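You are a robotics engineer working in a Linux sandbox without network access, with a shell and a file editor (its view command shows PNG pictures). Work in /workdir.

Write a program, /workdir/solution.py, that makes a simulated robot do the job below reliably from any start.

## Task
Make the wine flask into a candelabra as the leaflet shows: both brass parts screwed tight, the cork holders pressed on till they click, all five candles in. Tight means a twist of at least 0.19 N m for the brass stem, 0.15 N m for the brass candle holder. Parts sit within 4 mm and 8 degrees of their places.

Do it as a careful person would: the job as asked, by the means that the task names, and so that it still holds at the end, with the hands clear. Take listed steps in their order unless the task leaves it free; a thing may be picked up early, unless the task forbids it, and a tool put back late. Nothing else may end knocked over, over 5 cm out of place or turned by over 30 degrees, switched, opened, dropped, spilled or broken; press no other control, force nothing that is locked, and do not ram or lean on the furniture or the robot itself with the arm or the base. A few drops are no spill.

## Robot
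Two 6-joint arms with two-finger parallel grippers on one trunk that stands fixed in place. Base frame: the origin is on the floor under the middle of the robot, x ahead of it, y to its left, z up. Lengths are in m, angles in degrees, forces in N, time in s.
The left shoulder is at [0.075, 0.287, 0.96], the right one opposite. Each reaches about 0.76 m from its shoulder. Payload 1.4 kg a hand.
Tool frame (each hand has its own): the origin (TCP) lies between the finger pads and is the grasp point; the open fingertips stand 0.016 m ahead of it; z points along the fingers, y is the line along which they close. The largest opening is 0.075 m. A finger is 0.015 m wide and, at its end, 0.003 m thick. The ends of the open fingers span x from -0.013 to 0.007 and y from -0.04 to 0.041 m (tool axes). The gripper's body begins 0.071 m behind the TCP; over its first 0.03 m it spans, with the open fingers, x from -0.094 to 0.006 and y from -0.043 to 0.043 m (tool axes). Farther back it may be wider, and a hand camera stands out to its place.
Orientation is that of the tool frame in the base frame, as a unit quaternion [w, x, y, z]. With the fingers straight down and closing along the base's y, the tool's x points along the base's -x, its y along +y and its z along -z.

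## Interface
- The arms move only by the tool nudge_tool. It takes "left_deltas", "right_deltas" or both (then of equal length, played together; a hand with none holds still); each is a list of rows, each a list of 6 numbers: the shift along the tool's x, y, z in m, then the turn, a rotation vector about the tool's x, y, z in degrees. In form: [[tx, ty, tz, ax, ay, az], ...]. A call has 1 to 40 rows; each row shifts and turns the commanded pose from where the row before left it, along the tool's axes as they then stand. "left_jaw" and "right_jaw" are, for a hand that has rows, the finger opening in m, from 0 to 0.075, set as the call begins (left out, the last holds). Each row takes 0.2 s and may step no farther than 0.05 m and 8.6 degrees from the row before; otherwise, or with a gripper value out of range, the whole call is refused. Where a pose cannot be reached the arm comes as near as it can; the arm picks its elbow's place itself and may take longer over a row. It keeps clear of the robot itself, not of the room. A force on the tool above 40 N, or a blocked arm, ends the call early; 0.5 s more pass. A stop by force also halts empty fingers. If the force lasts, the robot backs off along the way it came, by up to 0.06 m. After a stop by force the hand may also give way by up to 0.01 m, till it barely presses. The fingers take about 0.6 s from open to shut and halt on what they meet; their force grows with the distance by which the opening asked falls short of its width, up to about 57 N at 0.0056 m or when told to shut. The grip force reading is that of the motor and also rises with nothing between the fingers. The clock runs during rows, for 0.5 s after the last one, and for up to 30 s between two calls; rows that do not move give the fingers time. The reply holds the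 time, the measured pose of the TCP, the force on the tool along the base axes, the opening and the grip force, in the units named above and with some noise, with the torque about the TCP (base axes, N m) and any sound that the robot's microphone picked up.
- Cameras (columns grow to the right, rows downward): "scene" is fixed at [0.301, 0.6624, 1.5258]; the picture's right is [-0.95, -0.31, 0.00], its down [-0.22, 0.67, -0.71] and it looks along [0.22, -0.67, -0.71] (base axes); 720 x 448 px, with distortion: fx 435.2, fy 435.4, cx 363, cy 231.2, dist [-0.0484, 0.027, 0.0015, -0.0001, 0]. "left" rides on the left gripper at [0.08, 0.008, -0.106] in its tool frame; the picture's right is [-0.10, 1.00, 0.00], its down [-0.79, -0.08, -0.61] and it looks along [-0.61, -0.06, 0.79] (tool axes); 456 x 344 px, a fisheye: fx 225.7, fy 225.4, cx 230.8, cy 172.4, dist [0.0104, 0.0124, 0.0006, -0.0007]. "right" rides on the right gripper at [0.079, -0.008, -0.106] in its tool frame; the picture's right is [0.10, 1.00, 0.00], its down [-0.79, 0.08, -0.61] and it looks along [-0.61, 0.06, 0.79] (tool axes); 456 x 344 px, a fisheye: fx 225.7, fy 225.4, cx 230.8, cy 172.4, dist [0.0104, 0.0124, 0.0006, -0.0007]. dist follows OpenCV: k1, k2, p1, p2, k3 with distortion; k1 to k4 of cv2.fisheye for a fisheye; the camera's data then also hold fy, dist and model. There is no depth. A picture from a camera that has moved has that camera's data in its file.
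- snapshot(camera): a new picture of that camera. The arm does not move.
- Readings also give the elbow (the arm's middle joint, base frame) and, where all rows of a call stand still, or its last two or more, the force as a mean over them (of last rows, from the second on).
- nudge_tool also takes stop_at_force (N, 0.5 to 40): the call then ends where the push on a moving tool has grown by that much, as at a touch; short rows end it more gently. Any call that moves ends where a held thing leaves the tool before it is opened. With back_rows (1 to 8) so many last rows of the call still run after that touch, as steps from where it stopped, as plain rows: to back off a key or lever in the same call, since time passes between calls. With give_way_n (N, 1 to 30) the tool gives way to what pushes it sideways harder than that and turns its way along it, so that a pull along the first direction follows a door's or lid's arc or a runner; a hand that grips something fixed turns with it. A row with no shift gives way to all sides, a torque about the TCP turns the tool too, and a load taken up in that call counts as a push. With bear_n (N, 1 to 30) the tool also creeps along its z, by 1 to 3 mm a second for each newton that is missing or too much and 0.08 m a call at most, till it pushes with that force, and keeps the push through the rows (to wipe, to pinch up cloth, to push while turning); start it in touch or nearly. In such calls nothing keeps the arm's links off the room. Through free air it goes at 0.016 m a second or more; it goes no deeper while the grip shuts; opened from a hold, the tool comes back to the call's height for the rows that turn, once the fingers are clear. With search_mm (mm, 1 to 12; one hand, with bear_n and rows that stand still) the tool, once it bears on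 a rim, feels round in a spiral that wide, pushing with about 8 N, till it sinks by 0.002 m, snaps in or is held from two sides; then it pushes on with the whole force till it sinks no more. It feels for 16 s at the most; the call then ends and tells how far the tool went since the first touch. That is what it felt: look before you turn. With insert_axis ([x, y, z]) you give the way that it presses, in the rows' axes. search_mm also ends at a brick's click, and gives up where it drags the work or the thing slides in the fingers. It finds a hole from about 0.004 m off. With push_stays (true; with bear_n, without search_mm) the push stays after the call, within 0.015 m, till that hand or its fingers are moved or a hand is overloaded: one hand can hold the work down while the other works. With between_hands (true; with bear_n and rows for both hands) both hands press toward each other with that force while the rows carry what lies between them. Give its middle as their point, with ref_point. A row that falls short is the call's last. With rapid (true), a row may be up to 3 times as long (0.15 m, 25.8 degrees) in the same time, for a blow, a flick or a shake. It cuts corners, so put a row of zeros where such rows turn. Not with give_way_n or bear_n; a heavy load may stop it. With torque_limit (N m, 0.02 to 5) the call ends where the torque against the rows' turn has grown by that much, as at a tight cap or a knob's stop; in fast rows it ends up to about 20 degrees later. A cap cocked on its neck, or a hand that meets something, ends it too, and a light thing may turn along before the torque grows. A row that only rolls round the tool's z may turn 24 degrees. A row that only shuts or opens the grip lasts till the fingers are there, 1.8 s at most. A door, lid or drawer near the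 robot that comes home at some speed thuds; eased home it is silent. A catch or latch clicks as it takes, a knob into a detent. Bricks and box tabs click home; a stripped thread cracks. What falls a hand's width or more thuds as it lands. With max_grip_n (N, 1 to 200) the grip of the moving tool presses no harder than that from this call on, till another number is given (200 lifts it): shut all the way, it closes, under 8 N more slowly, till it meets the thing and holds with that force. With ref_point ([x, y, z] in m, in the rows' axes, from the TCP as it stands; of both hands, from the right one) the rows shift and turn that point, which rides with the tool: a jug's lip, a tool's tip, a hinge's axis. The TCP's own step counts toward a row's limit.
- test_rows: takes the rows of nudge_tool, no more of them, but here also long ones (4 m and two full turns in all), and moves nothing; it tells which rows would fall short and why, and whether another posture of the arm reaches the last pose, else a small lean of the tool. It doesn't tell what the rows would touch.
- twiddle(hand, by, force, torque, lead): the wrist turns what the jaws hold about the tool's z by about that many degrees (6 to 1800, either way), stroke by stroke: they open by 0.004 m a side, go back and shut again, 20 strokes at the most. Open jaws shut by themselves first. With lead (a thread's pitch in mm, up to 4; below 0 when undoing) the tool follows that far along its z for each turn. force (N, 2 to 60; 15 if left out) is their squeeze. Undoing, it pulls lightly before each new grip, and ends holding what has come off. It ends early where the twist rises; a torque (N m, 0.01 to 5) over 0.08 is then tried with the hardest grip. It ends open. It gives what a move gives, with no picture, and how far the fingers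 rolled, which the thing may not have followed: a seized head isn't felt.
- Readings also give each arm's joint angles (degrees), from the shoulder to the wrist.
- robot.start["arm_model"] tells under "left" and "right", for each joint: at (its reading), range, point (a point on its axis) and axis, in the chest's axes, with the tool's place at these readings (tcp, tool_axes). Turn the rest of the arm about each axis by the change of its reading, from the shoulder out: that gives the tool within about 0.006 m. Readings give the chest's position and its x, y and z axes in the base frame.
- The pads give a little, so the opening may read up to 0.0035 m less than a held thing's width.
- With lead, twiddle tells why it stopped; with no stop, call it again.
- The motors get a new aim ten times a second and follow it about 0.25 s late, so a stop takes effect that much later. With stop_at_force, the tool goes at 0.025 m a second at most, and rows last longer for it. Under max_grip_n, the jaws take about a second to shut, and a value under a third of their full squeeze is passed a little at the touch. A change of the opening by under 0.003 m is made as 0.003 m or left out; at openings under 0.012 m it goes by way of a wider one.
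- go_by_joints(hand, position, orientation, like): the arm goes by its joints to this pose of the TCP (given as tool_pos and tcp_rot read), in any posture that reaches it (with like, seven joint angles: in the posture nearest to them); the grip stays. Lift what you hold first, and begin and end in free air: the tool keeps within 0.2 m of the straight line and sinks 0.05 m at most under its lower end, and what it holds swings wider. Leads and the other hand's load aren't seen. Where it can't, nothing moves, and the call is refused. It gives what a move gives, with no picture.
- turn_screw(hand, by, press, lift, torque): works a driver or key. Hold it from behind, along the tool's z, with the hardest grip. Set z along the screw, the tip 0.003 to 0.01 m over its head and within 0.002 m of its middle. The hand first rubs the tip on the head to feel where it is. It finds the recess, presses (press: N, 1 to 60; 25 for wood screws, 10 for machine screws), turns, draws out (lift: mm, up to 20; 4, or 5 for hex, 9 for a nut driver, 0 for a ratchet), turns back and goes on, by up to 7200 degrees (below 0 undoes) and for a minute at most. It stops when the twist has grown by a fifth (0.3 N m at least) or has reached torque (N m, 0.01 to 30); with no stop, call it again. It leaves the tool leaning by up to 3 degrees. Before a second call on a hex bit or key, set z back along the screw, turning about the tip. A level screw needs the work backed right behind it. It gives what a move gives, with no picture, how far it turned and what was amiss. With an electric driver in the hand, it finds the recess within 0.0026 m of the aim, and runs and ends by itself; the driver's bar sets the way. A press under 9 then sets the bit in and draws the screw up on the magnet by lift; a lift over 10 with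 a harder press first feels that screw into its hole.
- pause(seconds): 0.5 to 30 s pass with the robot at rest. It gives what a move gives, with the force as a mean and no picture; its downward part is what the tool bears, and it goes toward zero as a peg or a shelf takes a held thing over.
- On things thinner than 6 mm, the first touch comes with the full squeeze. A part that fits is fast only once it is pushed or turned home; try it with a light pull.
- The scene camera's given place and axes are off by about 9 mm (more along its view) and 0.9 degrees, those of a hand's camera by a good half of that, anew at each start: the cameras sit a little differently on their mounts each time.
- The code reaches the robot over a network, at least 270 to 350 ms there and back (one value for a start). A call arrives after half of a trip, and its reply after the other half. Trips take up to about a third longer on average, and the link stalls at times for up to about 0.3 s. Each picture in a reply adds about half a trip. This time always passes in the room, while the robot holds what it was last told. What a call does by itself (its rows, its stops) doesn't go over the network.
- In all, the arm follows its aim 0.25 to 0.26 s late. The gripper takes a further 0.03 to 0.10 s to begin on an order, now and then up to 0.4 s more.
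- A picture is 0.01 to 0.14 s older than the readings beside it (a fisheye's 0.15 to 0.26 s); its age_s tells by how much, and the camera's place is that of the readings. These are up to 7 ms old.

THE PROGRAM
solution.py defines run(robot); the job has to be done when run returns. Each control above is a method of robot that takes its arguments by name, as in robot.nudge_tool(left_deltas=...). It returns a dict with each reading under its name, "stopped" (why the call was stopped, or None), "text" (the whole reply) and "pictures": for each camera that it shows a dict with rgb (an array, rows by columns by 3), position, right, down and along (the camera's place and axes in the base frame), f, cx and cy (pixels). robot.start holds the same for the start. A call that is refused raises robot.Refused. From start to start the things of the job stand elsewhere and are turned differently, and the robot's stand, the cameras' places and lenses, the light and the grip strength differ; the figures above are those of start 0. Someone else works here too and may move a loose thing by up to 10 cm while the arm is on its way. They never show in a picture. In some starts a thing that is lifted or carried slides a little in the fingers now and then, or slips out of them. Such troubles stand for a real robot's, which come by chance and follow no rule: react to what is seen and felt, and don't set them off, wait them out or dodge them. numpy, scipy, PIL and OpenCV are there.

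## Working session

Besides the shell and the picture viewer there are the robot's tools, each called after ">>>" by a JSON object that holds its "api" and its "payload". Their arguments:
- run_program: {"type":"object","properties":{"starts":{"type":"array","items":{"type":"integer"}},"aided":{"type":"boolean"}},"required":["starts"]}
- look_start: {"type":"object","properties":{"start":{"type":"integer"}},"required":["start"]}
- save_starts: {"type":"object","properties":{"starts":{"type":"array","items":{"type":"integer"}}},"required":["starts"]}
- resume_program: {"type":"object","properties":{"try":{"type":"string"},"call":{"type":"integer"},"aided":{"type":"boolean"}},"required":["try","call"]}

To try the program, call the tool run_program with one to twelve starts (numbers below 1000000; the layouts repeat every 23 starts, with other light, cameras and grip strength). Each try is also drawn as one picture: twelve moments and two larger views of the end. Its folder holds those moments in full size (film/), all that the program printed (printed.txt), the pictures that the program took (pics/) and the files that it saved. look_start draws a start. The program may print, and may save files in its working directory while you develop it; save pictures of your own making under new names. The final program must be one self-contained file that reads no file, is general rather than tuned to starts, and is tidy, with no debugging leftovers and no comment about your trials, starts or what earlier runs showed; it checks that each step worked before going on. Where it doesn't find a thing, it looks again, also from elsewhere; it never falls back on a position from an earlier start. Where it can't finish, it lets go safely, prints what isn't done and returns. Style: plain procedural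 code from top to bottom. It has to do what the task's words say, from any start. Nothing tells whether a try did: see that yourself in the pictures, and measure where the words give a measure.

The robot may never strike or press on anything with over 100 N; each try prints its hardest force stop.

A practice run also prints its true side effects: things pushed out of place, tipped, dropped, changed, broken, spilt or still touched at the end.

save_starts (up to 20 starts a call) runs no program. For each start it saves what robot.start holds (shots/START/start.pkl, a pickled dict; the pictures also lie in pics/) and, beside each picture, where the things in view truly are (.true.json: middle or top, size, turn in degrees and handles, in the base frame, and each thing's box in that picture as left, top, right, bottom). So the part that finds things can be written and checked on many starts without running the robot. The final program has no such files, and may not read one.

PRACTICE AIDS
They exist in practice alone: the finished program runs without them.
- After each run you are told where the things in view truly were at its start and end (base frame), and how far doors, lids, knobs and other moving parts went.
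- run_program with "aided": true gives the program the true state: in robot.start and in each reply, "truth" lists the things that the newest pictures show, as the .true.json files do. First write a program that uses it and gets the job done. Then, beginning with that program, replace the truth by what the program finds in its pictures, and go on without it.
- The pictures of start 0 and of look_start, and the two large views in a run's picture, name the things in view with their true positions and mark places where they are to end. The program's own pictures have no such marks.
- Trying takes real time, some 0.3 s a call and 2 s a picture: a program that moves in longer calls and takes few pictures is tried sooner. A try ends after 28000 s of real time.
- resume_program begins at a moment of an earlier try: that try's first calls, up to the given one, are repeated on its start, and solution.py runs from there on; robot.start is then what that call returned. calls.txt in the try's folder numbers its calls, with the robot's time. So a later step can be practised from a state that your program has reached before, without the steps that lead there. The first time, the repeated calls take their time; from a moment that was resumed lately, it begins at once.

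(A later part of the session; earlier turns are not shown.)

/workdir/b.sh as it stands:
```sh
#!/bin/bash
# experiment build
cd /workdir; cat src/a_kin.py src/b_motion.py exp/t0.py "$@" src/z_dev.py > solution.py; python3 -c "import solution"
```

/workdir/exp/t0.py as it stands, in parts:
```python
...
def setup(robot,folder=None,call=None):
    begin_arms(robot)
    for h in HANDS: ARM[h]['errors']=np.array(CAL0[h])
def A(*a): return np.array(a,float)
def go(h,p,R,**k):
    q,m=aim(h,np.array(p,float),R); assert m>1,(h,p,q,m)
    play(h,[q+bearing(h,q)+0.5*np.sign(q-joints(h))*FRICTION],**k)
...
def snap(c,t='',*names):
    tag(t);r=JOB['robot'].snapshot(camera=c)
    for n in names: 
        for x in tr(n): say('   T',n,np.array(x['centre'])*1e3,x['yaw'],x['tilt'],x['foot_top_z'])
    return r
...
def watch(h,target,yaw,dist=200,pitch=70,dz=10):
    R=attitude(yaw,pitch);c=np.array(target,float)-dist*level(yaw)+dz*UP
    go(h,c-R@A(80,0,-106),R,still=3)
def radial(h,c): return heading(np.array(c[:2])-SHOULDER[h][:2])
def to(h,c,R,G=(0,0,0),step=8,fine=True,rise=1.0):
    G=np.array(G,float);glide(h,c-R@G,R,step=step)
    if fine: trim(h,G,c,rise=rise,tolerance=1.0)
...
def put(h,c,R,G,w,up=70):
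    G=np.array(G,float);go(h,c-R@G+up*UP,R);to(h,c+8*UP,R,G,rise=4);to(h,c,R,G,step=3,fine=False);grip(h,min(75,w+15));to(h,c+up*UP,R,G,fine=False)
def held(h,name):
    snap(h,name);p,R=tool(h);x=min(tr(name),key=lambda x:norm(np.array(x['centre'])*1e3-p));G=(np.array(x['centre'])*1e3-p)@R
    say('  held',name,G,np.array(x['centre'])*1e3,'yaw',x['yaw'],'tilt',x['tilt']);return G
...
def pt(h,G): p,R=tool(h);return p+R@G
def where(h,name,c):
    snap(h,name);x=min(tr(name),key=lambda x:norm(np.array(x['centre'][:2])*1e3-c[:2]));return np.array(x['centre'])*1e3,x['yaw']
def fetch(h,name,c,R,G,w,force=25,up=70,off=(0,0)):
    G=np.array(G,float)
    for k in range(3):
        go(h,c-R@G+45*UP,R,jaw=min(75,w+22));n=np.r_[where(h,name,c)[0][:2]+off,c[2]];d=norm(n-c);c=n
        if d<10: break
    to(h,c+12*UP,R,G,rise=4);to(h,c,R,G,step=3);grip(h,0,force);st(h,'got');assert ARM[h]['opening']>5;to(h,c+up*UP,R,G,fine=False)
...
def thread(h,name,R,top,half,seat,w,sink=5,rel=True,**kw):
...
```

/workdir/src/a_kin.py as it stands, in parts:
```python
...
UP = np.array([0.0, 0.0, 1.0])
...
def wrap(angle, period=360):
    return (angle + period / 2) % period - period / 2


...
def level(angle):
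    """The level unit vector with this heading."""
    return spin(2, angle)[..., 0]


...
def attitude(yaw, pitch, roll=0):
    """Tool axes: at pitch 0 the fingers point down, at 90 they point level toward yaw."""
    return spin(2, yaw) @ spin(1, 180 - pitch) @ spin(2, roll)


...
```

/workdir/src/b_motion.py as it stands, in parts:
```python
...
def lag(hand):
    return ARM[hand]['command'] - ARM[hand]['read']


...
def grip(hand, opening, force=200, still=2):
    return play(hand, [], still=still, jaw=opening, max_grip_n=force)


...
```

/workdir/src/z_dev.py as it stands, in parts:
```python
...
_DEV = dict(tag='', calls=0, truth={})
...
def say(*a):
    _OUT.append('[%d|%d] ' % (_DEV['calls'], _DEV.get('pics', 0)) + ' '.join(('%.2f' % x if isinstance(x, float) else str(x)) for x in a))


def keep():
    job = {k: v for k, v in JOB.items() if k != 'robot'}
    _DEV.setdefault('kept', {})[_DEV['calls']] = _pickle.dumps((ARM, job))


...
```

```bash
cd /workdir && cat > exp/t5.py <<'E'
def run(robot):
    _DEV['calls']=231;setup(robot)
    h='right';R=attitude(41,39.5);G=A(8.43,.64,15.08)+A(0,0,-5)@R;top=A(409,-.3,1006)
    to(h,A(409,0,948),R,G,step=3,fine=False);say(pt(h,G),lag(h));grip(h,72);snap('left','','pan');to(h,top+15*UP,R,G,fine=False)
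    go('left',[330,230,1000],attitude(-20,35));watch(h,[409,0,1000],41,dist=300,pitch=65,dz=15)
    h='left';G=A(0,0,10);c=A(676,232,764)-86*level(75)
    go(h,[560,200,900],attitude(-14,40))
    fetch(h,'dark',c,attitude(-14,40),G,6,200,off=-86*level(75)[:2]);held(h,'dark')
    go(h,[500,230,900],attitude(-50,40));put(h,A(416,276,764),attitude(-102,40),G,6);keep()
    P=35
    for name,yb,seat in (('dark',-90,956),('pale',0,956)):
        go(h,[430,280,900],attitude(-13,P));c,ya=where(h,name,A(480,280,0));ya=wrap(ya,180);off=-27*level(ya)
        fetch(h,name,np.r_[c[:2],752]+off,attitude(ya,P),A(0,0,8),14,200,off=off[:2],up=120)
        go(h,[400,200,1045],attitude(-30,P));R=attitude(yb,P);go(h,top+40*UP-27*level(yb),R);keep()
        thread(h,name,R,top,13.2,seat,18);snap('right');keep()
    for name,c,half,w,seat,g in (('bead',A(400,209,753),12,26,970,6),('dish',A(522,201,749.5),4.5,44,994,11)):
        go(h,[400,200,1045],attitude(-30,P));G=A(0,0,g)
        fetch(h,name,c,attitude(radial(h,c),P),G,w,40,up=120)
        go(h,[400,200,1045],attitude(-30,P));R=attitude(-41,P);go(h,top+40*UP,R);keep()
        thread(h,name,R,top,half,seat,w);snap('right');keep()
E
./b.sh exp/t5.py
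```

```text
(no output)
```

>>> {"api": "resume_program", "payload": {"try": "017_start0", "call": 231, "aided": true}}

```text
start 0: the program ran to its end; ended at 488 s after 14 calls; force stops 0; side effects: wc low is still touched; picture: runs/018_start0/film.png
truly, at the start (base frame, m): copper drip pan middle [0.374, -0.107, 0.745], turned -138.0 degrees; wooden bead middle [0.416, 0.035, 0.752], turned 34.0 degrees; dark arm middle [0.676, 0.232, 0.753], turned 75.0 degrees; pale arm middle [0.478, 0.315, 0.753], turned -13.0 degrees; tin drip dish middle [0.434, 0.115, 0.744], turned -112.0 degrees; red candle middle [0.588, -0.328, 0.787], turned -126.0 degrees; tin drip dish middle [0.565, 0.098, 0.744], turned -101.0 degrees; red candle middle [0.567, -0.357, 0.787], turned -126.0 degrees; tin drip dish middle [0.507, -0.015, 0.744], turned 17.0 degrees; red candle middle [0.545, -0.386, 0.787], turned -126.0 degrees; tin drip dish middle [0.522, 0.201, 0.744], turned 104.0 degrees; red candle middle [0.524, -0.415, 0.787], turned -126.0 degrees; tin drip dish middle [0.46, -0.09, 0.744], turned 11.0 degrees; white candle middle [0.503, -0.444, 0.787], turned -126.0 degrees; brass stem middle [0.401, -0.23, 0.758], turned -12.0 degrees; brass candle holder middle [0.571, 0.027, 0.754], turned -132.0 degrees
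truly, at the end (base frame, m): copper drip pan middle [0.408, -0.001, 0.951], turned -170.0 degrees; wooden bead middle [0.4, 0.209, 0.752], turned 54.0 degrees; dark arm middle [0.676, 0.231, 0.753], turned 75.0 degrees; pale arm middle [0.478, 0.315, 0.753], turned -13.0 degrees; tin drip dish middle [0.434, 0.115, 0.744], turned -112.0 degrees; red candle middle [0.588, -0.328, 0.787], turned -126.0 degrees; tin drip dish middle [0.565, 0.098, 0.744], turned -101.0 degrees; red candle middle [0.567, -0.357, 0.787], turned -126.0 degrees; tin drip dish middle [0.507, -0.015, 0.744], turned 17.0 degrees; red candle middle [0.545, -0.386, 0.787], turned -126.0 degrees; tin drip dish middle [0.522, 0.201, 0.744], turned 104.0 degrees; red candle middle [0.524, -0.415, 0.787], turned -126.0 degrees; tin drip dish middle [0.433, -0.076, 0.744], turned 26.0 degrees; white candle middle [0.503, -0.444, 0.787], turned -126.0 degrees; brass stem middle [0.409, 0.0, 0.965], turned 26.0 degrees; brass candle holder middle [0.571, 0.027, 0.754], turned -132.0 degrees
EXC ^^^^^^^^
  File "solution.py", line 352, in fetch
    to(h,c+12*UP,R,G,rise=4);to(h,c,R,G,step=3);grip(h,0,force);st(h,'got');assert ARM[h]['opening']>5;to(h,c+up*UP,R,G,fine=False)
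                                                                                   ^^^^^^^^^^^^^^^^^^^
AssertionError
```

```bash
cd /workdir && cat runs/018*/say.txt; ./py tools/sheet.py 18 all 0.8 7 "(100,0,360,230)"
```

```text
[234|0] [407.63  -0.79 946.12] [ 0.43 -1.46  0.76 -1.08  0.69  0.52]
[236|1]    T pan [408.  -1. 951.] -170.00 0 [0.946, 0.956]
[245|2] got l [649.  151.4 772.2] pitch 40.3 yaw -13.7 ytilt 0.0 lag [-0.3  1.6  0.9 -0.8  0.5  0.8] op 4.40 56.70
[245|2] Traceback (most recent call last):
  File "solution.py", line 477, in run
    _run(proxy)
    ~~~~^^^^^^^
  File "solution.py", line 408, in run
    fetch(h,'dark',c,attitude(-14,40),G,6,200,off=-86*level(75)[:2]);held(h,'dark')
    ~~~~~^^^^^^^^^^^^^^^^^^^^^^^^^^^^^^^^^^^^^^^^^^^^^^^^^^^^^^^^^^^
  File "solution.py", line 352, in fetch
    to(h,c+12*UP,R,G,rise=4);to(h,c,R,G,step=3);grip(h,0,force);st(h,'got');assert ARM[h]['opening']>5;to(h,c+up*UP,R,G,fine=False)
                                                                                   ^^^^^^^^^^^^^^^^^^^
AssertionError

[245|2] real 16.38 cpu 0.31
2
```

View /workdir/v/a.png

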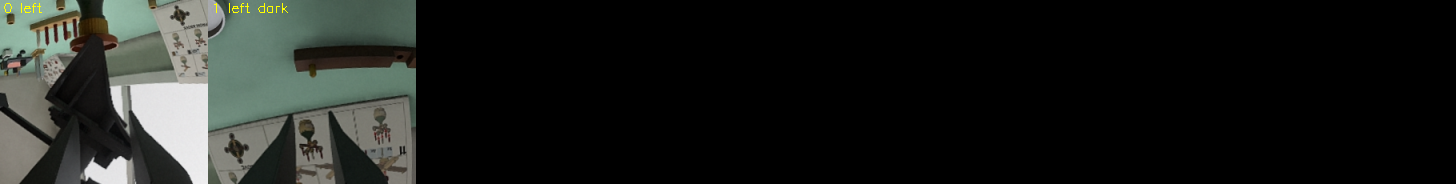

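```bash
cd /workdir && ls && ls exp src tools runs 2>/dev/null | head -100 && cat src/a_kin.py src/b_motion.py
```

```text
b.sh
exp
pics
py
runs
shots
solution.py
src
start0
tools
v
exp:
base.py
e1.py
e2.py
e3.py
e4.py
kin.py
t0.py
t1.py
t2.py
t3.py
t4.py
t5.py

runs:
003_start0
004_start0
005_start0
006_start0
007_start0
007_start23
007_start46
008_start0
009_start0
010_start0
011_start0
012_start0
013_start0
014_start0
015_start0
016_start0
017_start0
018_start0

src:
a_kin.py
b_motion.py
z_dev.py

tools:
an1.py
an2.py
an3.py
an4.py
an5.py
ba.py
calls.py
dv.py
fine.py
geo.py
kk.py
ortho.py
sheet.py
side.py
tab.py
vis0.py
"""Makes the wine flask into a candelabra. Lengths are in mm, angles in degrees, in the base frame."""
import cv2
import numpy as np
from scipy.spatial.transform import Rotation

# ---------------------------------------------------------------- geometry and kinematics

HANDS = ('left', 'right')
SIDE = {'left': -1.0, 'right': 1.0}
OTHER = {'left': 'right', 'right': 'left'}
SHOULDER = {hand: np.array([60.0, -300 * SIDE[hand], 960.0]) for hand in HANDS}
LIMITS = np.array([[-148, 173], [-88, 118], [2, 175], [-88, 88], [2, 178], [-118, 118.0]])
WRIST_TO_TCP = np.array([44.0, 0.0, 166.3])
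UP = np.array([0.0, 0.0, 1.0])
TABLE = 740.0


def norm(v):
    return np.linalg.norm(v, axis=-1)


def unit(v):
    return v / (norm(v)[..., None] + 1e-12)


def wrap(angle, period=360):
    return (angle + period / 2) % period - period / 2


def heading(v):
    return np.degrees(np.arctan2(v[1], v[0]))


def level(angle):
    """The level unit vector with this heading."""
    return spin(2, angle)[..., 0]


def turn(vector):
    return cv2.Rodrigues(np.radians(np.asarray(vector, float)))[0]


def turn_vector(matrix):
    return np.degrees(Rotation.from_matrix(matrix).as_rotvec())


def turn_onto(a, b):
    """The shortest turn that takes direction a to direction b."""
    axis = np.cross(a, b)
    return turn(unit(axis) * np.degrees(np.arctan2(norm(axis), a @ b)))


def spin(axis, angle):
    """Turns about a coordinate axis, for one angle or an array of them."""
    a = np.radians(angle)
    i, j = (axis + 1) % 3, (axis + 2) % 3
    R = np.zeros(np.shape(a) + (3, 3))
    R[..., axis, axis] = 1
    R[..., i, i] = R[..., j, j] = np.cos(a)
    R[..., j, i] = np.sin(a)
    R[..., i, j] = -R[..., j, i]
    return R


def attitude(yaw, pitch, roll=0):
    """Tool axes: at pitch 0 the fingers point down, at 90 they point level toward yaw."""
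    return spin(2, yaw) @ spin(1, 180 - pitch) @ spin(2, roll)


def chain(hand, q):
    """Shoulder, elbow, forearm end, wrist and TCP, and the tool's axes, at joint angles q."""
    s = SIDE[hand]
    R = spin(2, s * q[..., 0])
    points = [SHOULDER[hand] + R @ [20.0, 0, 0]]
    for angle, link in ((q[..., 1], [0, 0, 264.0]), (q[..., 2] - 90, [245.0, 0, 60]), (q[..., 3], [74.0, 0, 0])):
        R = R @ spin(1, angle)
        points.append(points[-1] + R @ link)
    R = R @ spin(2, s * (90 - q[..., 4])) @ spin(0, s * q[..., 5]) @ spin(1, 90)
    return points + [points[-1] + R @ WRIST_TO_TCP], R


def forward(hand, q):
    points, R = chain(hand, q)
    return points[-1], R


def inverse(hand, p, R):
    """Joint angles for a tool pose, and how far they are from a limit (below 0: out of reach)."""
    s = SIDE[hand]
    wrist = p - R @ WRIST_TO_TCP - SHOULDER[hand]
    swing = heading(wrist)
    A = spin(2, -swing) @ R
    aside = np.degrees(np.arcsin(np.clip(A[1, 2], -1, 1)))
    dip = np.degrees(np.arctan2(-A[2, 2], A[0, 2]))
    roll = heading((spin(2, -aside) @ spin(1, -dip) @ A)[1:, 1])
    u, v = np.array([norm(wrist[:2]) - 20, wrist[2]]) - 74 * level(-dip)[:2]
    upper, lower = 264.0, np.hypot(245, 60)
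    c = (u * u + v * v - upper ** 2 - lower ** 2) / (2 * upper * lower)
    bend = np.degrees(np.arccos(np.clip(c, -1, 1)))
    shoulder = heading([v, u]) - heading(lower * level(bend) + [upper, 0, 0])
    elbow = bend + heading([245, 60])
    q = np.array([s * swing, shoulder, elbow, dip - shoulder - elbow + 90, 90 - s * aside, s * roll])
    return q, min((q - LIMITS[:, 0]).min(), (LIMITS[:, 1] - q).min(), bend - 15 - 100 * max(c - 1, 0))


def jacobian(hand, q, point=(0, 0, 0)):
    """How a point of the tool shifts, and how the tool turns, for each degree of each joint."""
    p, R = forward(hand, q + np.r_[np.zeros((1, 6)), 0.01 * np.eye(6)])
    p = p + R @ np.asarray(point, float)
    return np.c_[p[1:] - p[0], turn_vector(R[1:] @ R[0].T)].T / 0.01


def gravity(hand, q):
    """About the torque (N m) that the arm's weight puts on each joint."""
    (shoulder, elbow, fore, wrist, _), R = chain(hand, q + np.r_[np.zeros((1, 6)), 0.01 * np.eye(6)])
    mass_height = (0.6 * shoulder + 1.02 * elbow + 0.52 * fore + 1.27 * wrist + R @ [8.0, 0, 59])[:, 2]
    return -9.8e-3 * (mass_height[1:] - mass_height[0]) / np.radians(0.01)


# ---------------------------------------------------------------- the arms

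FRICTION = np.array([0.42, 1.45, 1.0, 1.0, 0.7, 0.9])      # how far a moving joint trails its command
BACKLASH = np.array([0.19, 0.05, 0.05, 0.07, 0.15, 0.1])   # how far its reading is ahead of it then
STIFFNESS = np.radians([80, 80, 80, 10, 10, 10])           # N m for each degree of lag
MIDDLE = np.array([0, 20, 90, 40, 90, 0])
OPEN = 75.0
ARM = {}
JOB = {}


def begin_arms(robot):
    JOB['robot'] = robot
    for hand in HANDS:
        ARM[hand] = dict(errors=np.zeros(29), friction=FRICTION.copy(), load=0.0, held=None)
    take_readings(robot.start)
    for hand in HANDS:
        anchor(hand)


def anchor(hand):
    """Commands the pose that the arm has, so that the program knows where the next rows begin."""
    arm = ARM[hand]
    arm['command'] = np.clip(arm['read'], LIMITS[:, 0] + 1, LIMITS[:, 1] - 1)
    p, R = forward(hand, arm['command'])
    try:
        take_readings(JOB['robot'].go_by_joints(
            hand=hand, position=(p / 1000).tolist(), like=np.insert(arm['command'], 2, 0).tolist(),
            orientation=Rotation.from_matrix(R).as_quat(scalar_first=True).tolist()))
    except JOB['robot'].Refused as refusal:
        say('REFUSED', refusal)
        arm['command'] = arm['read'].copy()


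def take_readings(reply):
    """Joins the rounded joint angles and tool pose of a reply into finer joint angles."""
    for hand, arm in ARM.items():
        q = np.delete(np.array(reply[hand + '_joint angles'], float), 2)
        p, R = forward(hand, q)
        turned = turn_vector(Rotation.from_quat(reply[hand + '_tcp_rot'], scalar_first=True).as_matrix() @ R.T)
        J = jacobian(hand, q)
        miss = np.r_[np.array(reply[hand + '_tool_pos']) * 1000 - p, turned]
        arm['read'] = q + J.T @ np.linalg.solve(J @ J.T + 1.5 * np.eye(6), miss)
        arm['opening'] = reply[hand + '_opening'] * 1000
        arm['grip'] = reply[hand + '_gripper_force']


def lag(hand):
    return ARM[hand]['command'] - ARM[hand]['read']


def slack(trailing):
    return BACKLASH * np.tanh(1.6 * trailing / FRICTION)


def joints(hand):
    """The joint readings without the gears' backlash."""
    return ARM[hand]['read'] - slack(lag(hand))


def joint_errors(hand, q, errors):
    """Offset, sag under weight and scale error of each joint."""
    return errors[..., :6] + errors[..., 6:12] * gravity(hand, q) + errors[..., 12:18] * (q - MIDDLE) / 100


def true_pose(hand, q, errors):
    """Where the tool is, given the errors of the joints and the shift and lean of the arm's base."""
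    p, R = forward(hand, q + joint_errors(hand, q, errors))
    lean = spin(0, errors[..., 21]) @ spin(1, errors[..., 22])
    return SHOULDER[hand] + errors[..., 18:21] + np.matvec(lean, p - SHOULDER[hand]), lean @ R


def tool(hand):
    return true_pose(hand, joints(hand), ARM[hand]['errors'])


def aim(hand, p, R):
    """The joint readings that put the tool truly at this pose, and their margin."""
    errors = ARM[hand]['errors']
    lean = spin(0, errors[21]) @ spin(1, errors[22])
    q, margin = inverse(hand, SHOULDER[hand] + (p - SHOULDER[hand] - errors[18:21]) @ lean, lean.T @ R)
    q = q - joint_errors(hand, q - errors[:6], errors)
    return q, min(margin, (q - LIMITS[:, 0]).min(), (LIMITS[:, 1] - q).min())


def bearing(hand, q):
    """The lag that bears the hand's load."""
    return ARM[hand]['load'] * np.degrees(jacobian(hand, q)[2]) / 1000 / STIFFNESS


def play(hand, commands, still=1, jaw=None, pace=1.0, **options):
    """Sends joint commands as rows of nudge_tool, and returns the text of the replies."""
    arm = ARM[hand]
    path = [arm['command']]
    for q in commands:
        q = np.clip(q, LIMITS[:, 0] + 0.2, LIMITS[:, 1] - 0.2)
        p, R = forward(hand, np.linspace(path[-1], q, 9))
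        rows = 8 * max(norm(np.diff(p, axis=0)).max() / 45, norm(turn_vector(R[:-1].mT @ R[1:])).max() / 8)
        path += list(np.linspace(path[-1], q, int(rows / pace) + 2)[1:])
    path += [path[-1]] * still
    p, R = forward(hand, np.array(path))
    rows = np.c_[np.einsum('nij,ni->nj', R[:-1], np.diff(p, axis=0)) / 1000, turn_vector(R[:-1].mT @ R[1:])]
    if jaw is not None:
        options[hand + '_jaw'] = float(np.clip(jaw, 0, OPEN)) / 1000
    text = ''
    for first in range(0, len(rows), 40):
        reply = JOB['robot'].nudge_tool(**{hand + '_deltas': rows[first:first + 40].round(9).tolist()}, **options)
        take_readings(reply)
        text += reply['text']
        arm['command'] = path[min(first + 40, len(rows))]
        if reply['stopped'] or 'short' in reply['text']:
            arm['command'] = arm['read'].copy()
            raise RuntimeError('the %s arm was stopped: %s' % (hand, reply['stopped'] or reply['text']))
    return text


def grip(hand, opening, force=200, still=2):
    return play(hand, [], still=still, jaw=opening, max_grip_n=force)


def follow(hand, path, **options):
    """Leads the joints slowly along a path, each command ahead of it by the joint's friction."""
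    arm = ARM[hand]
    last = joints(hand)
    trailing = lag(hand) - bearing(hand, last)
    run = np.zeros(6)
    commands = []
    for q in path:
        moving = abs(q - last) > 0.04
        way = np.sign(q - last) * moving
        trailing = np.where(moving, way * arm['friction'], trailing)
        run = np.where(way * run < 0, 0, run) + (q - last) * moving
        for place in ([q] if commands else [last, q]):
            commands.append(place + trailing + slack(trailing) + bearing(hand, place))
        last = np.where(moving, q, last)
    text = play(hand, commands, **options)
    seen = np.clip((lag(hand) - bearing(hand, last)) * np.sign(run), 0.4 * FRICTION, 1.7 * FRICTION)
    arm['friction'] += 0.7 * (seen - arm['friction']) * (abs(run) > 0.5)
    return text


def glide(hand, p, R, step=8.0, **options):
    """Moves the tool along a straight line, slower toward its end."""
    p0, R0 = tool(hand)
    swing = turn_vector(R @ R0.T)
    count = int(1.4 * max(norm(p - p0), 4 * norm(swing)) / step) + 2
    shares = 1 - np.linspace(1, 0, count + 1)[1:] ** 1.5
    return follow(hand, [aim(hand, p0 + s * (p - p0), turn(s * swing) @ R0)[0] for s in shares], **options)


def creep(hand, step):
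    """Turns some joints by a small step; the others are eased into their friction, where they stay."""
    arm = ARM[hand]
    now = joints(hand)
    trailing = lag(hand) - bearing(hand, now)
    way = np.sign(step)
    lead = np.where(way, way * np.clip(way * trailing, 0.8 * arm['friction'], 2.5 * FRICTION), 0.3 * trailing)
    first = np.where((way != 0) | (abs(trailing) > 0.7 * FRICTION), now + bearing(hand, now) + lead + slack(lead),
                     arm['command'])
    play(hand, [first + share * step for share in (0, 0.5, 1)])


def trim(hand, point, target, tolerance=0.3, rise=1.0):
    """Brings a point of the tool to the target with the smooth wrist joints; the shoulder sets the height."""
    for _ in range(6):
        p, R = tool(hand)
        miss = target - p - R @ point
        if norm(miss[:2]) < tolerance and abs(miss[2]) < rise:
            return True
        step = np.zeros(6)
        J = jacobian(hand, joints(hand), point)
        used, rows = ([3, 4], 2) if abs(miss[2]) < rise else ([1, 3, 4], 3)
        step[used] = np.clip(np.linalg.solve(J[:rows, used], miss[:rows]), -3, 3)
        creep(hand, step * (abs(step) * norm(J[:3].T) > 0.6 * tolerance))
    return False
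```

```bash
cd /workdir && cat exp/t0.py exp/t5.py src/z_dev.py b.sh py
```

```text
CAL0={'left':[-0.94,0.23,-1.04,-1.04,-2.19,0.38, 0,.07,.03,.39,.5,0, .26,.42,.98,.62,.05,-.04, -10.05,1.54,.19,.24,-.74, -3.42,.79,-.55,-.18,0,-.04],
 'right':[.33,.28,.75,-2.87,.9,-4.96, 0,.07,-.21,.43,.77,.29, .22,.31,.87,.41,.47,.02, -12.22,1.58,1.17,-.28,-1.01, 2.07,-4.52,-6.23,-.05,.09,.03]}
def setup(robot,folder=None,call=None):
    begin_arms(robot)
    for h in HANDS: ARM[h]['errors']=np.array(CAL0[h])
def A(*a): return np.array(a,float)
def go(h,p,R,**k):
    q,m=aim(h,np.array(p,float),R); assert m>1,(h,p,q,m)
    play(h,[q+bearing(h,q)+0.5*np.sign(q-joints(h))*FRICTION],**k)
def st(h,t=''):
    p,R=tool(h);z=R[:,2]
    say(t,h[0],p.round(1),'pitch %.1f'%np.degrees(np.arccos(-z[2])),'yaw %.1f'%(heading(R[:,1])-90),'ytilt %.1f'%np.degrees(R[2,1]),'lag',lag(h).round(1),'op',ARM[h]['opening'],ARM[h]['grip'])
def snap(c,t='',*names):
    tag(t);r=JOB['robot'].snapshot(camera=c)
    for n in names: 
        for x in tr(n): say('   T',n,np.array(x['centre'])*1e3,x['yaw'],x['tilt'],x['foot_top_z'])
    return r
def tr(n):
    T=_DEV['truth'];T=T['things'] if isinstance(T,dict) else T
    return [x for x in T if n in x['name']]
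def watch(h,target,yaw,dist=200,pitch=70,dz=10):
    R=attitude(yaw,pitch);c=np.array(target,float)-dist*level(yaw)+dz*UP
    go(h,c-R@A(80,0,-106),R,still=3)
def radial(h,c): return heading(np.array(c[:2])-SHOULDER[h][:2])
def to(h,c,R,G=(0,0,0),step=8,fine=True,rise=1.0):
    G=np.array(G,float);glide(h,c-R@G,R,step=step)
    if fine: trim(h,G,c,rise=rise,tolerance=1.0)
def pick(h,c,R,G,w,force=25,up=70):
    G=np.array(G,float);go(h,c-R@G+up*UP,R,jaw=min(75,w+22));to(h,c+12*UP,R,G,rise=4);to(h,c,R,G,step=3);st(h,'at');grip(h,0,force);st(h,'got');to(h,c+up*UP,R,G,fine=False)
def put(h,c,R,G,w,up=70):
    G=np.array(G,float);go(h,c-R@G+up*UP,R);to(h,c+8*UP,R,G,rise=4);to(h,c,R,G,step=3,fine=False);grip(h,min(75,w+15));to(h,c+up*UP,R,G,fine=False)
def held(h,name):
    snap(h,name);p,R=tool(h);x=min(tr(name),key=lambda x:norm(np.array(x['centre'])*1e3-p));G=(np.array(x['centre'])*1e3-p)@R
    say('  held',name,G,np.array(x['centre'])*1e3,'yaw',x['yaw'],'tilt',x['tilt']);return G
def twist(h,G,way=-1):
    q=joints(h);p,R=forward(h,q+np.r_[np.zeros((1,6)),0.01*np.eye(6)])
    J=np.r_[np.degrees(jacobian(h,q,G))/1000,turn_vector(R[1:]@R[0].T).T/0.01]
    v=np.linalg.solve(J,[0,0,0,0,0,way]);tau=(lag(h)-bearing(h,q)-FRICTION*np.tanh(v*20))*STIFFNESS
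    Pm=np.diag([3,3,6,.1,.1,1.])**2;N=np.diag(FRICTION*STIFFNESS*[.4,.6,.6,.5,.2,.15])**2
    return Pm@J@np.linalg.solve(J.T@Pm@J+N,tau)
def swing(h,c,G,P,y1,step=6):
    y0=wrap(heading(tool(h)[1][:,1])-90)
    Q=[aim(h,c-attitude(y,P)@G,attitude(y,P)) for y in np.linspace(y0,y1,int(abs(y1-y0)/step)+2)[1:]];assert min(m for q,m in Q)>1
    follow(h,[q for q,m in Q])
def dip(h,G,dz):
    q=joints(h);J=jacobian(h,q,G);n=int(abs(dz)/1.5)+2
    follow(h,[q+np.eye(6)[1]*dz/J[2,1]*s for s in np.linspace(0,1,n)[1:]])
def pt(h,G): p,R=tool(h);return p+R@G
def where(h,name,c):
    snap(h,name);x=min(tr(name),key=lambda x:norm(np.array(x['centre'][:2])*1e3-c[:2]));return np.array(x['centre'])*1e3,x['yaw']
def fetch(h,name,c,R,G,w,force=25,up=70,off=(0,0)):
    G=np.array(G,float)
    for k in range(3):
        go(h,c-R@G+45*UP,R,jaw=min(75,w+22));n=np.r_[where(h,name,c)[0][:2]+off,c[2]];d=norm(n-c);c=n
        if d<10: break
    to(h,c+12*UP,R,G,rise=4);to(h,c,R,G,step=3);grip(h,0,force);st(h,'got');assert ARM[h]['opening']>5;to(h,c+up*UP,R,G,fine=False)
def rub(h,G,top,deep,a0,a1,p5=4,p4=9,n=34):
    q=joints(h);J=jacobian(h,q,G);d=(top-deep-pt(h,G)[2])/J[2,1];c0=ARM[h]['command'].copy();Q=[]
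    c=c0.copy();c[3:5]=q[3:5];c[1]=q[1]+ARM[h]['friction'][1]+d
    c[3]+=-1.0*np.degrees(J[2,3])/1000/STIFFNESS[3]
    Q=[c0+(c-c0)*s for s in (.5,.8,1)]
    for k in range(n):
        a=a0+(a1-a0)*k/n;x=c.copy()
        x[4]+=(FRICTION[4]+a/norm(J[:2,4]))*np.cos(2*np.pi*k/p5);x[3]+=(1.1*FRICTION[3]+a/norm(J[:2,3]))*np.cos(2*np.pi*k/p4);Q.append(x)
    play(h,Q+[c])
def trials(h,G,R,top,plans,n=6,r=1.3):
    for name,f in plans:
        for k in range(n):
            to(h,top+3*UP+r*level(360/n*k+20),R,G,step=3,rise=1.5);a=pt(h,G)
            f();b=pt(h,G);say(name,(a-top).round(1),(b-top).round(1),lag(h).round(1),'IN' if b[2]<top[2]-2 else '')
            fr=ARM[h]['friction'].copy();dip(h,G,top[2]+7-b[2]);ARM[h]['friction']=fr
def feel(h,G,top,a5=3.,a4=1.,p5=4,p4=6,feed=2.5,n=12,sink=5):
    q=joints(h);J=jacobian(h,q,G);c=ARM[h]['command'].copy();c[3:5]=q[3:5];out=-unit(J[:2,3]);tr_=[]
    down=np.eye(6)[1]/-J[2,1];c[1]=q[1]+0.8*FRICTION[1];c+=down*(pt(h,G)[2]-top[2])
    k=np.arange(1,n+1);W=np.zeros((n,6))
    W[:,4]=(FRICTION[4]+a5/norm(J[:2,4]))*np.cos(2*np.pi*k/p5);W[:,3]=(FRICTION[3]+a4/norm(J[:2,3]))*np.sin(2*np.pi*k/p4);W[-1]=0
    for b in range(7):
        play(h,c+W+np.outer(k/n,feed*down),still=0);c+=feed*down;d=pt(h,G)-top;tr_.append('(%.1f %.1f %.1f|%.1f)'%(d[:2]@out,np.cross(np.r_[out,0],d)[2],d[2],lag(h)[1]))
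        if d[2]<-sink and d[:2]@out<3: say('   IN',*tr_);return True
        if d[:2]@out>3: break
    say('   --',*tr_);return False
def trials(h,G,R,top,plans,offs=((-3,0),(-2,1),(-2,-1),(-1,0),(0,1),(0,-1))):
    f0=unit(R[:,2]*[1,1,0])
    for kw in plans:
        say(kw)
        for r,l in offs:
            to(h,top+3*UP+r*f0+l*R[:,1],R,G,step=3,rise=1.5);a=pt(h,G)-top
            feel(h,G,top,**kw);_OUT[-1]+=' from %.1f %.1f'%(a@f0,a@R[:,1])
            fr=ARM[h]['friction'].copy();dip(h,G,top[2]+5-pt(h,G)[2]);ARM[h]['friction']=fr
def thread(h,name,R,top,half,seat,w,sink=5,rel=True,**kw):
    f0=level(radial(h,top));G=held(h,name)-half*UP@R
    for k in range(4):
        to(h,top+10*UP,R,G,rise=3);G=held(h,name)-half*UP@R
        to(h,top+3*UP-1*f0,R,G,step=3,rise=1.5)
        if feel(h,G,top,sink=sink,**kw): break
        dip(h,G,8)
    else: raise RuntimeError('no')
    a=pt(h,G);fr=ARM[h]['friction'].copy()
    if a[2]>seat+2: to(h,np.r_[a[:2],seat+1],R,G,step=3,fine=False)
    ARM[h]['friction']=fr;say('  down',pt(h,G)-top,lag(h).round(1))
    if rel:
        grip(h,w+12);snap(h,'on');x=min(tr(name),key=lambda x:norm(np.array(x['centre'])*1e3-top));say('  ON',x['centre'],x['yaw'],x['tilt'],x['foot_top_z'])
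        to(h,np.r_[a[:2],top[2]+12],R,G,fine=False)
    return G
def run(robot):
    _DEV['calls']=231;setup(robot)
    h='right';R=attitude(41,39.5);G=A(8.43,.64,15.08)+A(0,0,-5)@R;top=A(409,-.3,1006)
    to(h,A(409,0,948),R,G,step=3,fine=False);say(pt(h,G),lag(h));grip(h,72);snap('left','','pan');to(h,top+15*UP,R,G,fine=False)
    go('left',[330,230,1000],attitude(-20,35));watch(h,[409,0,1000],41,dist=300,pitch=65,dz=15)
    h='left';G=A(0,0,10);c=A(676,232,764)-86*level(75)
    go(h,[560,200,900],attitude(-14,40))
    fetch(h,'dark',c,attitude(-14,40),G,6,200,off=-86*level(75)[:2]);held(h,'dark')
    go(h,[500,230,900],attitude(-50,40));put(h,A(416,276,764),attitude(-102,40),G,6);keep()
    P=35
    for name,yb,seat in (('dark',-90,956),('pale',0,956)):
        go(h,[430,280,900],attitude(-13,P));c,ya=where(h,name,A(480,280,0));ya=wrap(ya,180);off=-27*level(ya)
        fetch(h,name,np.r_[c[:2],752]+off,attitude(ya,P),A(0,0,8),14,200,off=off[:2],up=120)
        go(h,[400,200,1045],attitude(-30,P));R=attitude(yb,P);go(h,top+40*UP-27*level(yb),R);keep()
        thread(h,name,R,top,13.2,seat,18);snap('right');keep()
    for name,c,half,w,seat,g in (('bead',A(400,209,753),12,26,970,6),('dish',A(522,201,749.5),4.5,44,994,11)):
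        go(h,[400,200,1045],attitude(-30,P));G=A(0,0,g)
        fetch(h,name,c,attitude(radial(h,c),P),G,w,40,up=120)
        go(h,[400,200,1045],attitude(-30,P));R=attitude(-41,P);go(h,top+40*UP,R);keep()
        thread(h,name,R,top,half,seat,w);snap('right');keep()


# ================================================================ development harness
import pickle as _pickle, time as _time, traceback as _tb, types as _types
np.set_printoptions(precision=2, suppress=True, linewidth=200)
_LOG = []
_OUT = []
_DEV = dict(tag='', calls=0, truth={})


def tag(t):
    _DEV['tag'] = t


def say(*a):
    _OUT.append('[%d|%d] ' % (_DEV['calls'], _DEV.get('pics', 0)) + ' '.join(('%.2f' % x if isinstance(x, float) else str(x)) for x in a))


def keep():
    job = {k: v for k, v in JOB.items() if k != 'robot'}
    _DEV.setdefault('kept', {})[_DEV['calls']] = _pickle.dumps((ARM, job))


def restore(folder, call):
    arm, job = _pickle.loads(_pickle.load(open('/workdir/runs/%s/kept.pkl' % folder, 'rb'))[call])
    ARM.update(arm)
    JOB.update(job)
    _DEV['calls'] = call


_run = run


def run(robot):
    proxy = _types.SimpleNamespace(start=robot.start, Refused=robot.Refused)
    _LOG.append(('start', {}, robot.start))

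    def wrapped(name):
        def call(**k):
            r = getattr(robot, name)(**k)
            _DEV['calls'] += 1
            if name == 'snapshot':
                _DEV['pics'] = _DEV.get('pics', 0) + 1
            if r.get('truth'):
                _DEV['truth'] = r['truth']
            state = {h: {key: np.copy(a.get(key, a['read'])) for key in ('command', 'read', 'errors', 'opening')} for h, a in ARM.items()}
            _LOG.append((name[:4] + ' ' + _DEV['tag'], dict(args=k, arm=state, call=_DEV['calls']), r))
            extra = [x for x in r.get('text', '').split('\n') if not x.startswith(('t:', 'left_', 'right_', 'chest', 'left joints', 'right joints'))]
            if extra and name != 'snapshot':
                say('TEXT', extra)
            return r
        return call
    for name in ('nudge_tool', 'snapshot', 'pause', 'test_rows', 'twiddle', 'go_by_joints'):
        setattr(proxy, name, wrapped(name))
    t0 = _time.time()
    try:
        _run(proxy)
    except Exception:
        say(_tb.format_exc())
        print('EXC', _tb.format_exc()[-300:])
    finally:
        say('real', _time.time() - t0, 'cpu', _time.process_time())
        _pickle.dump(_LOG, open('log.pkl', 'wb'))
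        _pickle.dump(_DEV.get('kept', {}), open('kept.pkl', 'wb'))
        open('say.txt', 'w').write('\n'.join(_OUT) + '\n')
#!/bin/bash
# experiment build
cd /workdir; cat src/a_kin.py src/b_motion.py exp/t0.py "$@" src/z_dev.py > solution.py; python3 -c "import solution"
#!/bin/bash
rm -f /workdir/v/a.png; PYTHONPATH=$PYTHONPATH:/workdir/tools:/workdir OPENBLAS_NUM_THREADS=1 python3 "$@"
```

```bash
cd /workdir && sed -i "s/assert ARM\[h\]\['opening'\]>5/assert ARM[h]['opening']>2/" exp/t0.py && ./b.sh exp/t5.py && cat tools/sheet.py tools/dv.py tools/side.py
```

```text
import sys,glob,pickle,numpy as np,cv2
def lastrun(): return sorted(glob.glob('/workdir/runs/*'))[-1]
def rundir(a):
    a=str(a);n,_,st=a.partition('_')
    n=lastrun().split('/')[-1][:3] if n in('-','') else n
    return sorted(glob.glob(f'/workdir/runs/{int(n):03d}_start{st or "*"}')+glob.glob(f'/workdir/runs/{int(n):03d}_start{st}_*'))[0]
def pics(d):
    L=pickle.load(open(d+'/log.pkl','rb'))
    return [(t,c,p) for t,_,r in L[1:] for c,p in r.get('pictures',{}).items()]
def sheet(ims,cols,out='/workdir/v/a.png'):
    H=max(i.shape[0] for i in ims);W=max(i.shape[1] for i in ims)
    A=np.zeros((H*((len(ims)+cols-1)//cols),W*cols,3),np.uint8)
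    for k,i in enumerate(ims): A[k//cols*H:k//cols*H+i.shape[0],k%cols*W:k%cols*W+i.shape[1]]=i
    cv2.imwrite(out,A[:,:,::-1])
if __name__=='__main__':
    P=pics(rundir(sys.argv[1]));sel=eval(sys.argv[2]) if sys.argv[2]!='all' else range(len(P));sc=float(sys.argv[3]);cols=int(sys.argv[4])
    crop=eval(sys.argv[5]) if len(sys.argv)>5 else None
    ims=[]
    for k in sel:
        t,c,p=P[k];im=np.array(p['rgb'])
        if crop: im=im[crop[1]:crop[3],crop[0]:crop[2]]
        elif c=='scene' and any(P[j][1]!='scene' for j in sel): im=cv2.resize(im,(456,284),interpolation=cv2.INTER_AREA)
        im=cv2.resize(im,None,fx=sc,fy=sc,interpolation=cv2.INTER_CUBIC if sc>1 else cv2.INTER_AREA)
        cv2.putText(im,f'{k} {c} {t[5:]}',(3,12),0,0.45,(255,255,0),1);ims.append(im)
    sheet(ims,cols);print(len(P))
import sys,pickle,glob,numpy as np,cv2
sys.path.insert(0,'/workdir/tools')
from sheet import sheet,rundir
exec(''.join(open('/workdir/'+f).read() for f in('src/a_kin.py','src/b_motion.py','exp/t0.py')))
from vis0 import proj
from geo import camR
def pictures(run):
    return [(t,c,cam,p) for t,c,r in pickle.load(open(rundir(run)+'/log.pkl','rb'))[1:] for cam,p in r.get('pictures',{}).items()]
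MNT={'left':[79.33,7.80,-106.95,-28.44,-31.42,91.72],'right':[80.66,-9.01,-105.60,-30.51,-27.75,81.04]}
def tl(c,h):
    a=c['arm'][h];return true_pose(h,a['read']-slack(a['command']-a['read']),a['errors'])
def cm(c,h):
    p,R=tl(c,h);e=c['arm'][h]['errors'];return p+R@(MNT[h][:3]+e[23:26]),R@turn(e[26:])@turn(MNT[h][3:])
def grid(im,x0,y0,sc,st):
    im=im.copy()
    for x in range(int(np.ceil(x0/st))*st,int(x0+im.shape[1]/sc),st): im[::4,int((x-x0)*sc)]=(255,255,0);cv2.putText(im,str(x),(int((x-x0)*sc),10),0,.35,(0,255,255))
    for y in range(int(np.ceil(y0/st))*st,int(y0+im.shape[0]/sc),st): im[int((y-y0)*sc),::4]=(255,255,0);cv2.putText(im,str(y),(0,int((y-y0)*sc)),0,.35,(0,255,255))
    return im
from dv import *
def side(c,cam,pic,at,w,z0,z1,sc,stp=10,g=.7):
    o,C=cm(c,cam);at=np.r_[at,0.];d=unit((at-o)*[1,1,0]);e=np.cross(d,UP)
    z,x=np.mgrid[-z1:-z0:1/sc,-w:w:1/sc];X=at+x[...,None]*e-z[...,None]*UP
    u=proj(pic,o,C,X).astype(np.float32);im=cv2.remap(pic['rgb'],u[...,0],u[...,1],cv2.INTER_CUBIC)
    im=(255*(im/255)**g).astype(np.uint8)
    return (grid(im,-w,-z1,sc,stp) if stp else im),e
if __name__=='__main__':
    P=pictures(sys.argv[1]);ims=[]
    for k in eval(sys.argv[2]):
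        im,e=side(*P[k][1:],*eval(sys.argv[3]));cv2.putText(im,f'{k} {P[k][2][0]} {P[k][0][5:]} r={e[0]:.2f},{e[1]:.2f}',(3,im.shape[0]-5),0,0.45,(255,255,0),1);ims.append(im)
    sheet(ims,int(sys.argv[4]))
```

>>> {"api": "resume_program", "payload": {"try": "017_start0", "call": 231, "aided": true}}

```text
start 0: the program ran to its end; ended at 868 s after 200 calls; force stops 0; side effects: none; picture: runs/019_start0/film.png
truly, at the start (base frame, m): copper drip pan middle [0.374, -0.107, 0.745], turned -138.0 degrees; wooden bead middle [0.416, 0.035, 0.752], turned 34.0 degrees; dark arm middle [0.676, 0.232, 0.753], turned 75.0 degrees; pale arm middle [0.478, 0.315, 0.753], turned -13.0 degrees; tin drip dish middle [0.434, 0.115, 0.744], turned -112.0 degrees; red candle middle [0.588, -0.328, 0.787], turned -126.0 degrees; tin drip dish middle [0.565, 0.098, 0.744], turned -101.0 degrees; red candle middle [0.567, -0.357, 0.787], turned -126.0 degrees; tin drip dish middle [0.507, -0.015, 0.744], turned 17.0 degrees; red candle middle [0.545, -0.386, 0.787], turned -126.0 degrees; tin drip dish middle [0.522, 0.201, 0.744], turned 104.0 degrees; red candle middle [0.524, -0.415, 0.787], turned -126.0 degrees; tin drip dish middle [0.46, -0.09, 0.744], turned 11.0 degrees; white candle middle [0.503, -0.444, 0.787], turned -126.0 degrees; brass stem middle [0.401, -0.23, 0.758], turned -12.0 degrees; brass candle holder middle [0.571, 0.027, 0.754], turned -132.0 degrees
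truly, at the end (base frame, m): copper drip pan middle [0.408, -0.001, 0.951], turned -170.0 degrees; wooden bead middle [0.408, -0.001, 0.982], turned 26.0 degrees; dark arm middle [0.408, -0.001, 0.969], turned -89.0 degrees; pale arm middle [0.344, -0.092, 0.749], turned 120.0 degrees; tin drip dish middle [0.434, 0.115, 0.744], turned -112.0 degrees; red candle middle [0.588, -0.328, 0.787], turned -126.0 degrees; tin drip dish middle [0.565, 0.098, 0.744], turned -101.0 degrees; red candle middle [0.567, -0.357, 0.787], turned -126.0 degrees; tin drip dish middle [0.507, -0.015, 0.744], turned 17.0 degrees; red candle middle [0.545, -0.386, 0.787], turned -126.0 degrees; tin drip dish middle [0.408, 0.0, 0.999], turned 75.0 degrees; red candle middle [0.524, -0.415, 0.787], turned -126.0 degrees; tin drip dish middle [0.433, -0.076, 0.744], turned 26.0 degrees; white candle middle [0.503, -0.444, 0.787], turned -126.0 degrees; brass stem middle [0.409, 0.0, 0.965], turned 26.0 degrees; brass candle holder middle [0.571, 0.027, 0.754], turned -132.0 degrees
```

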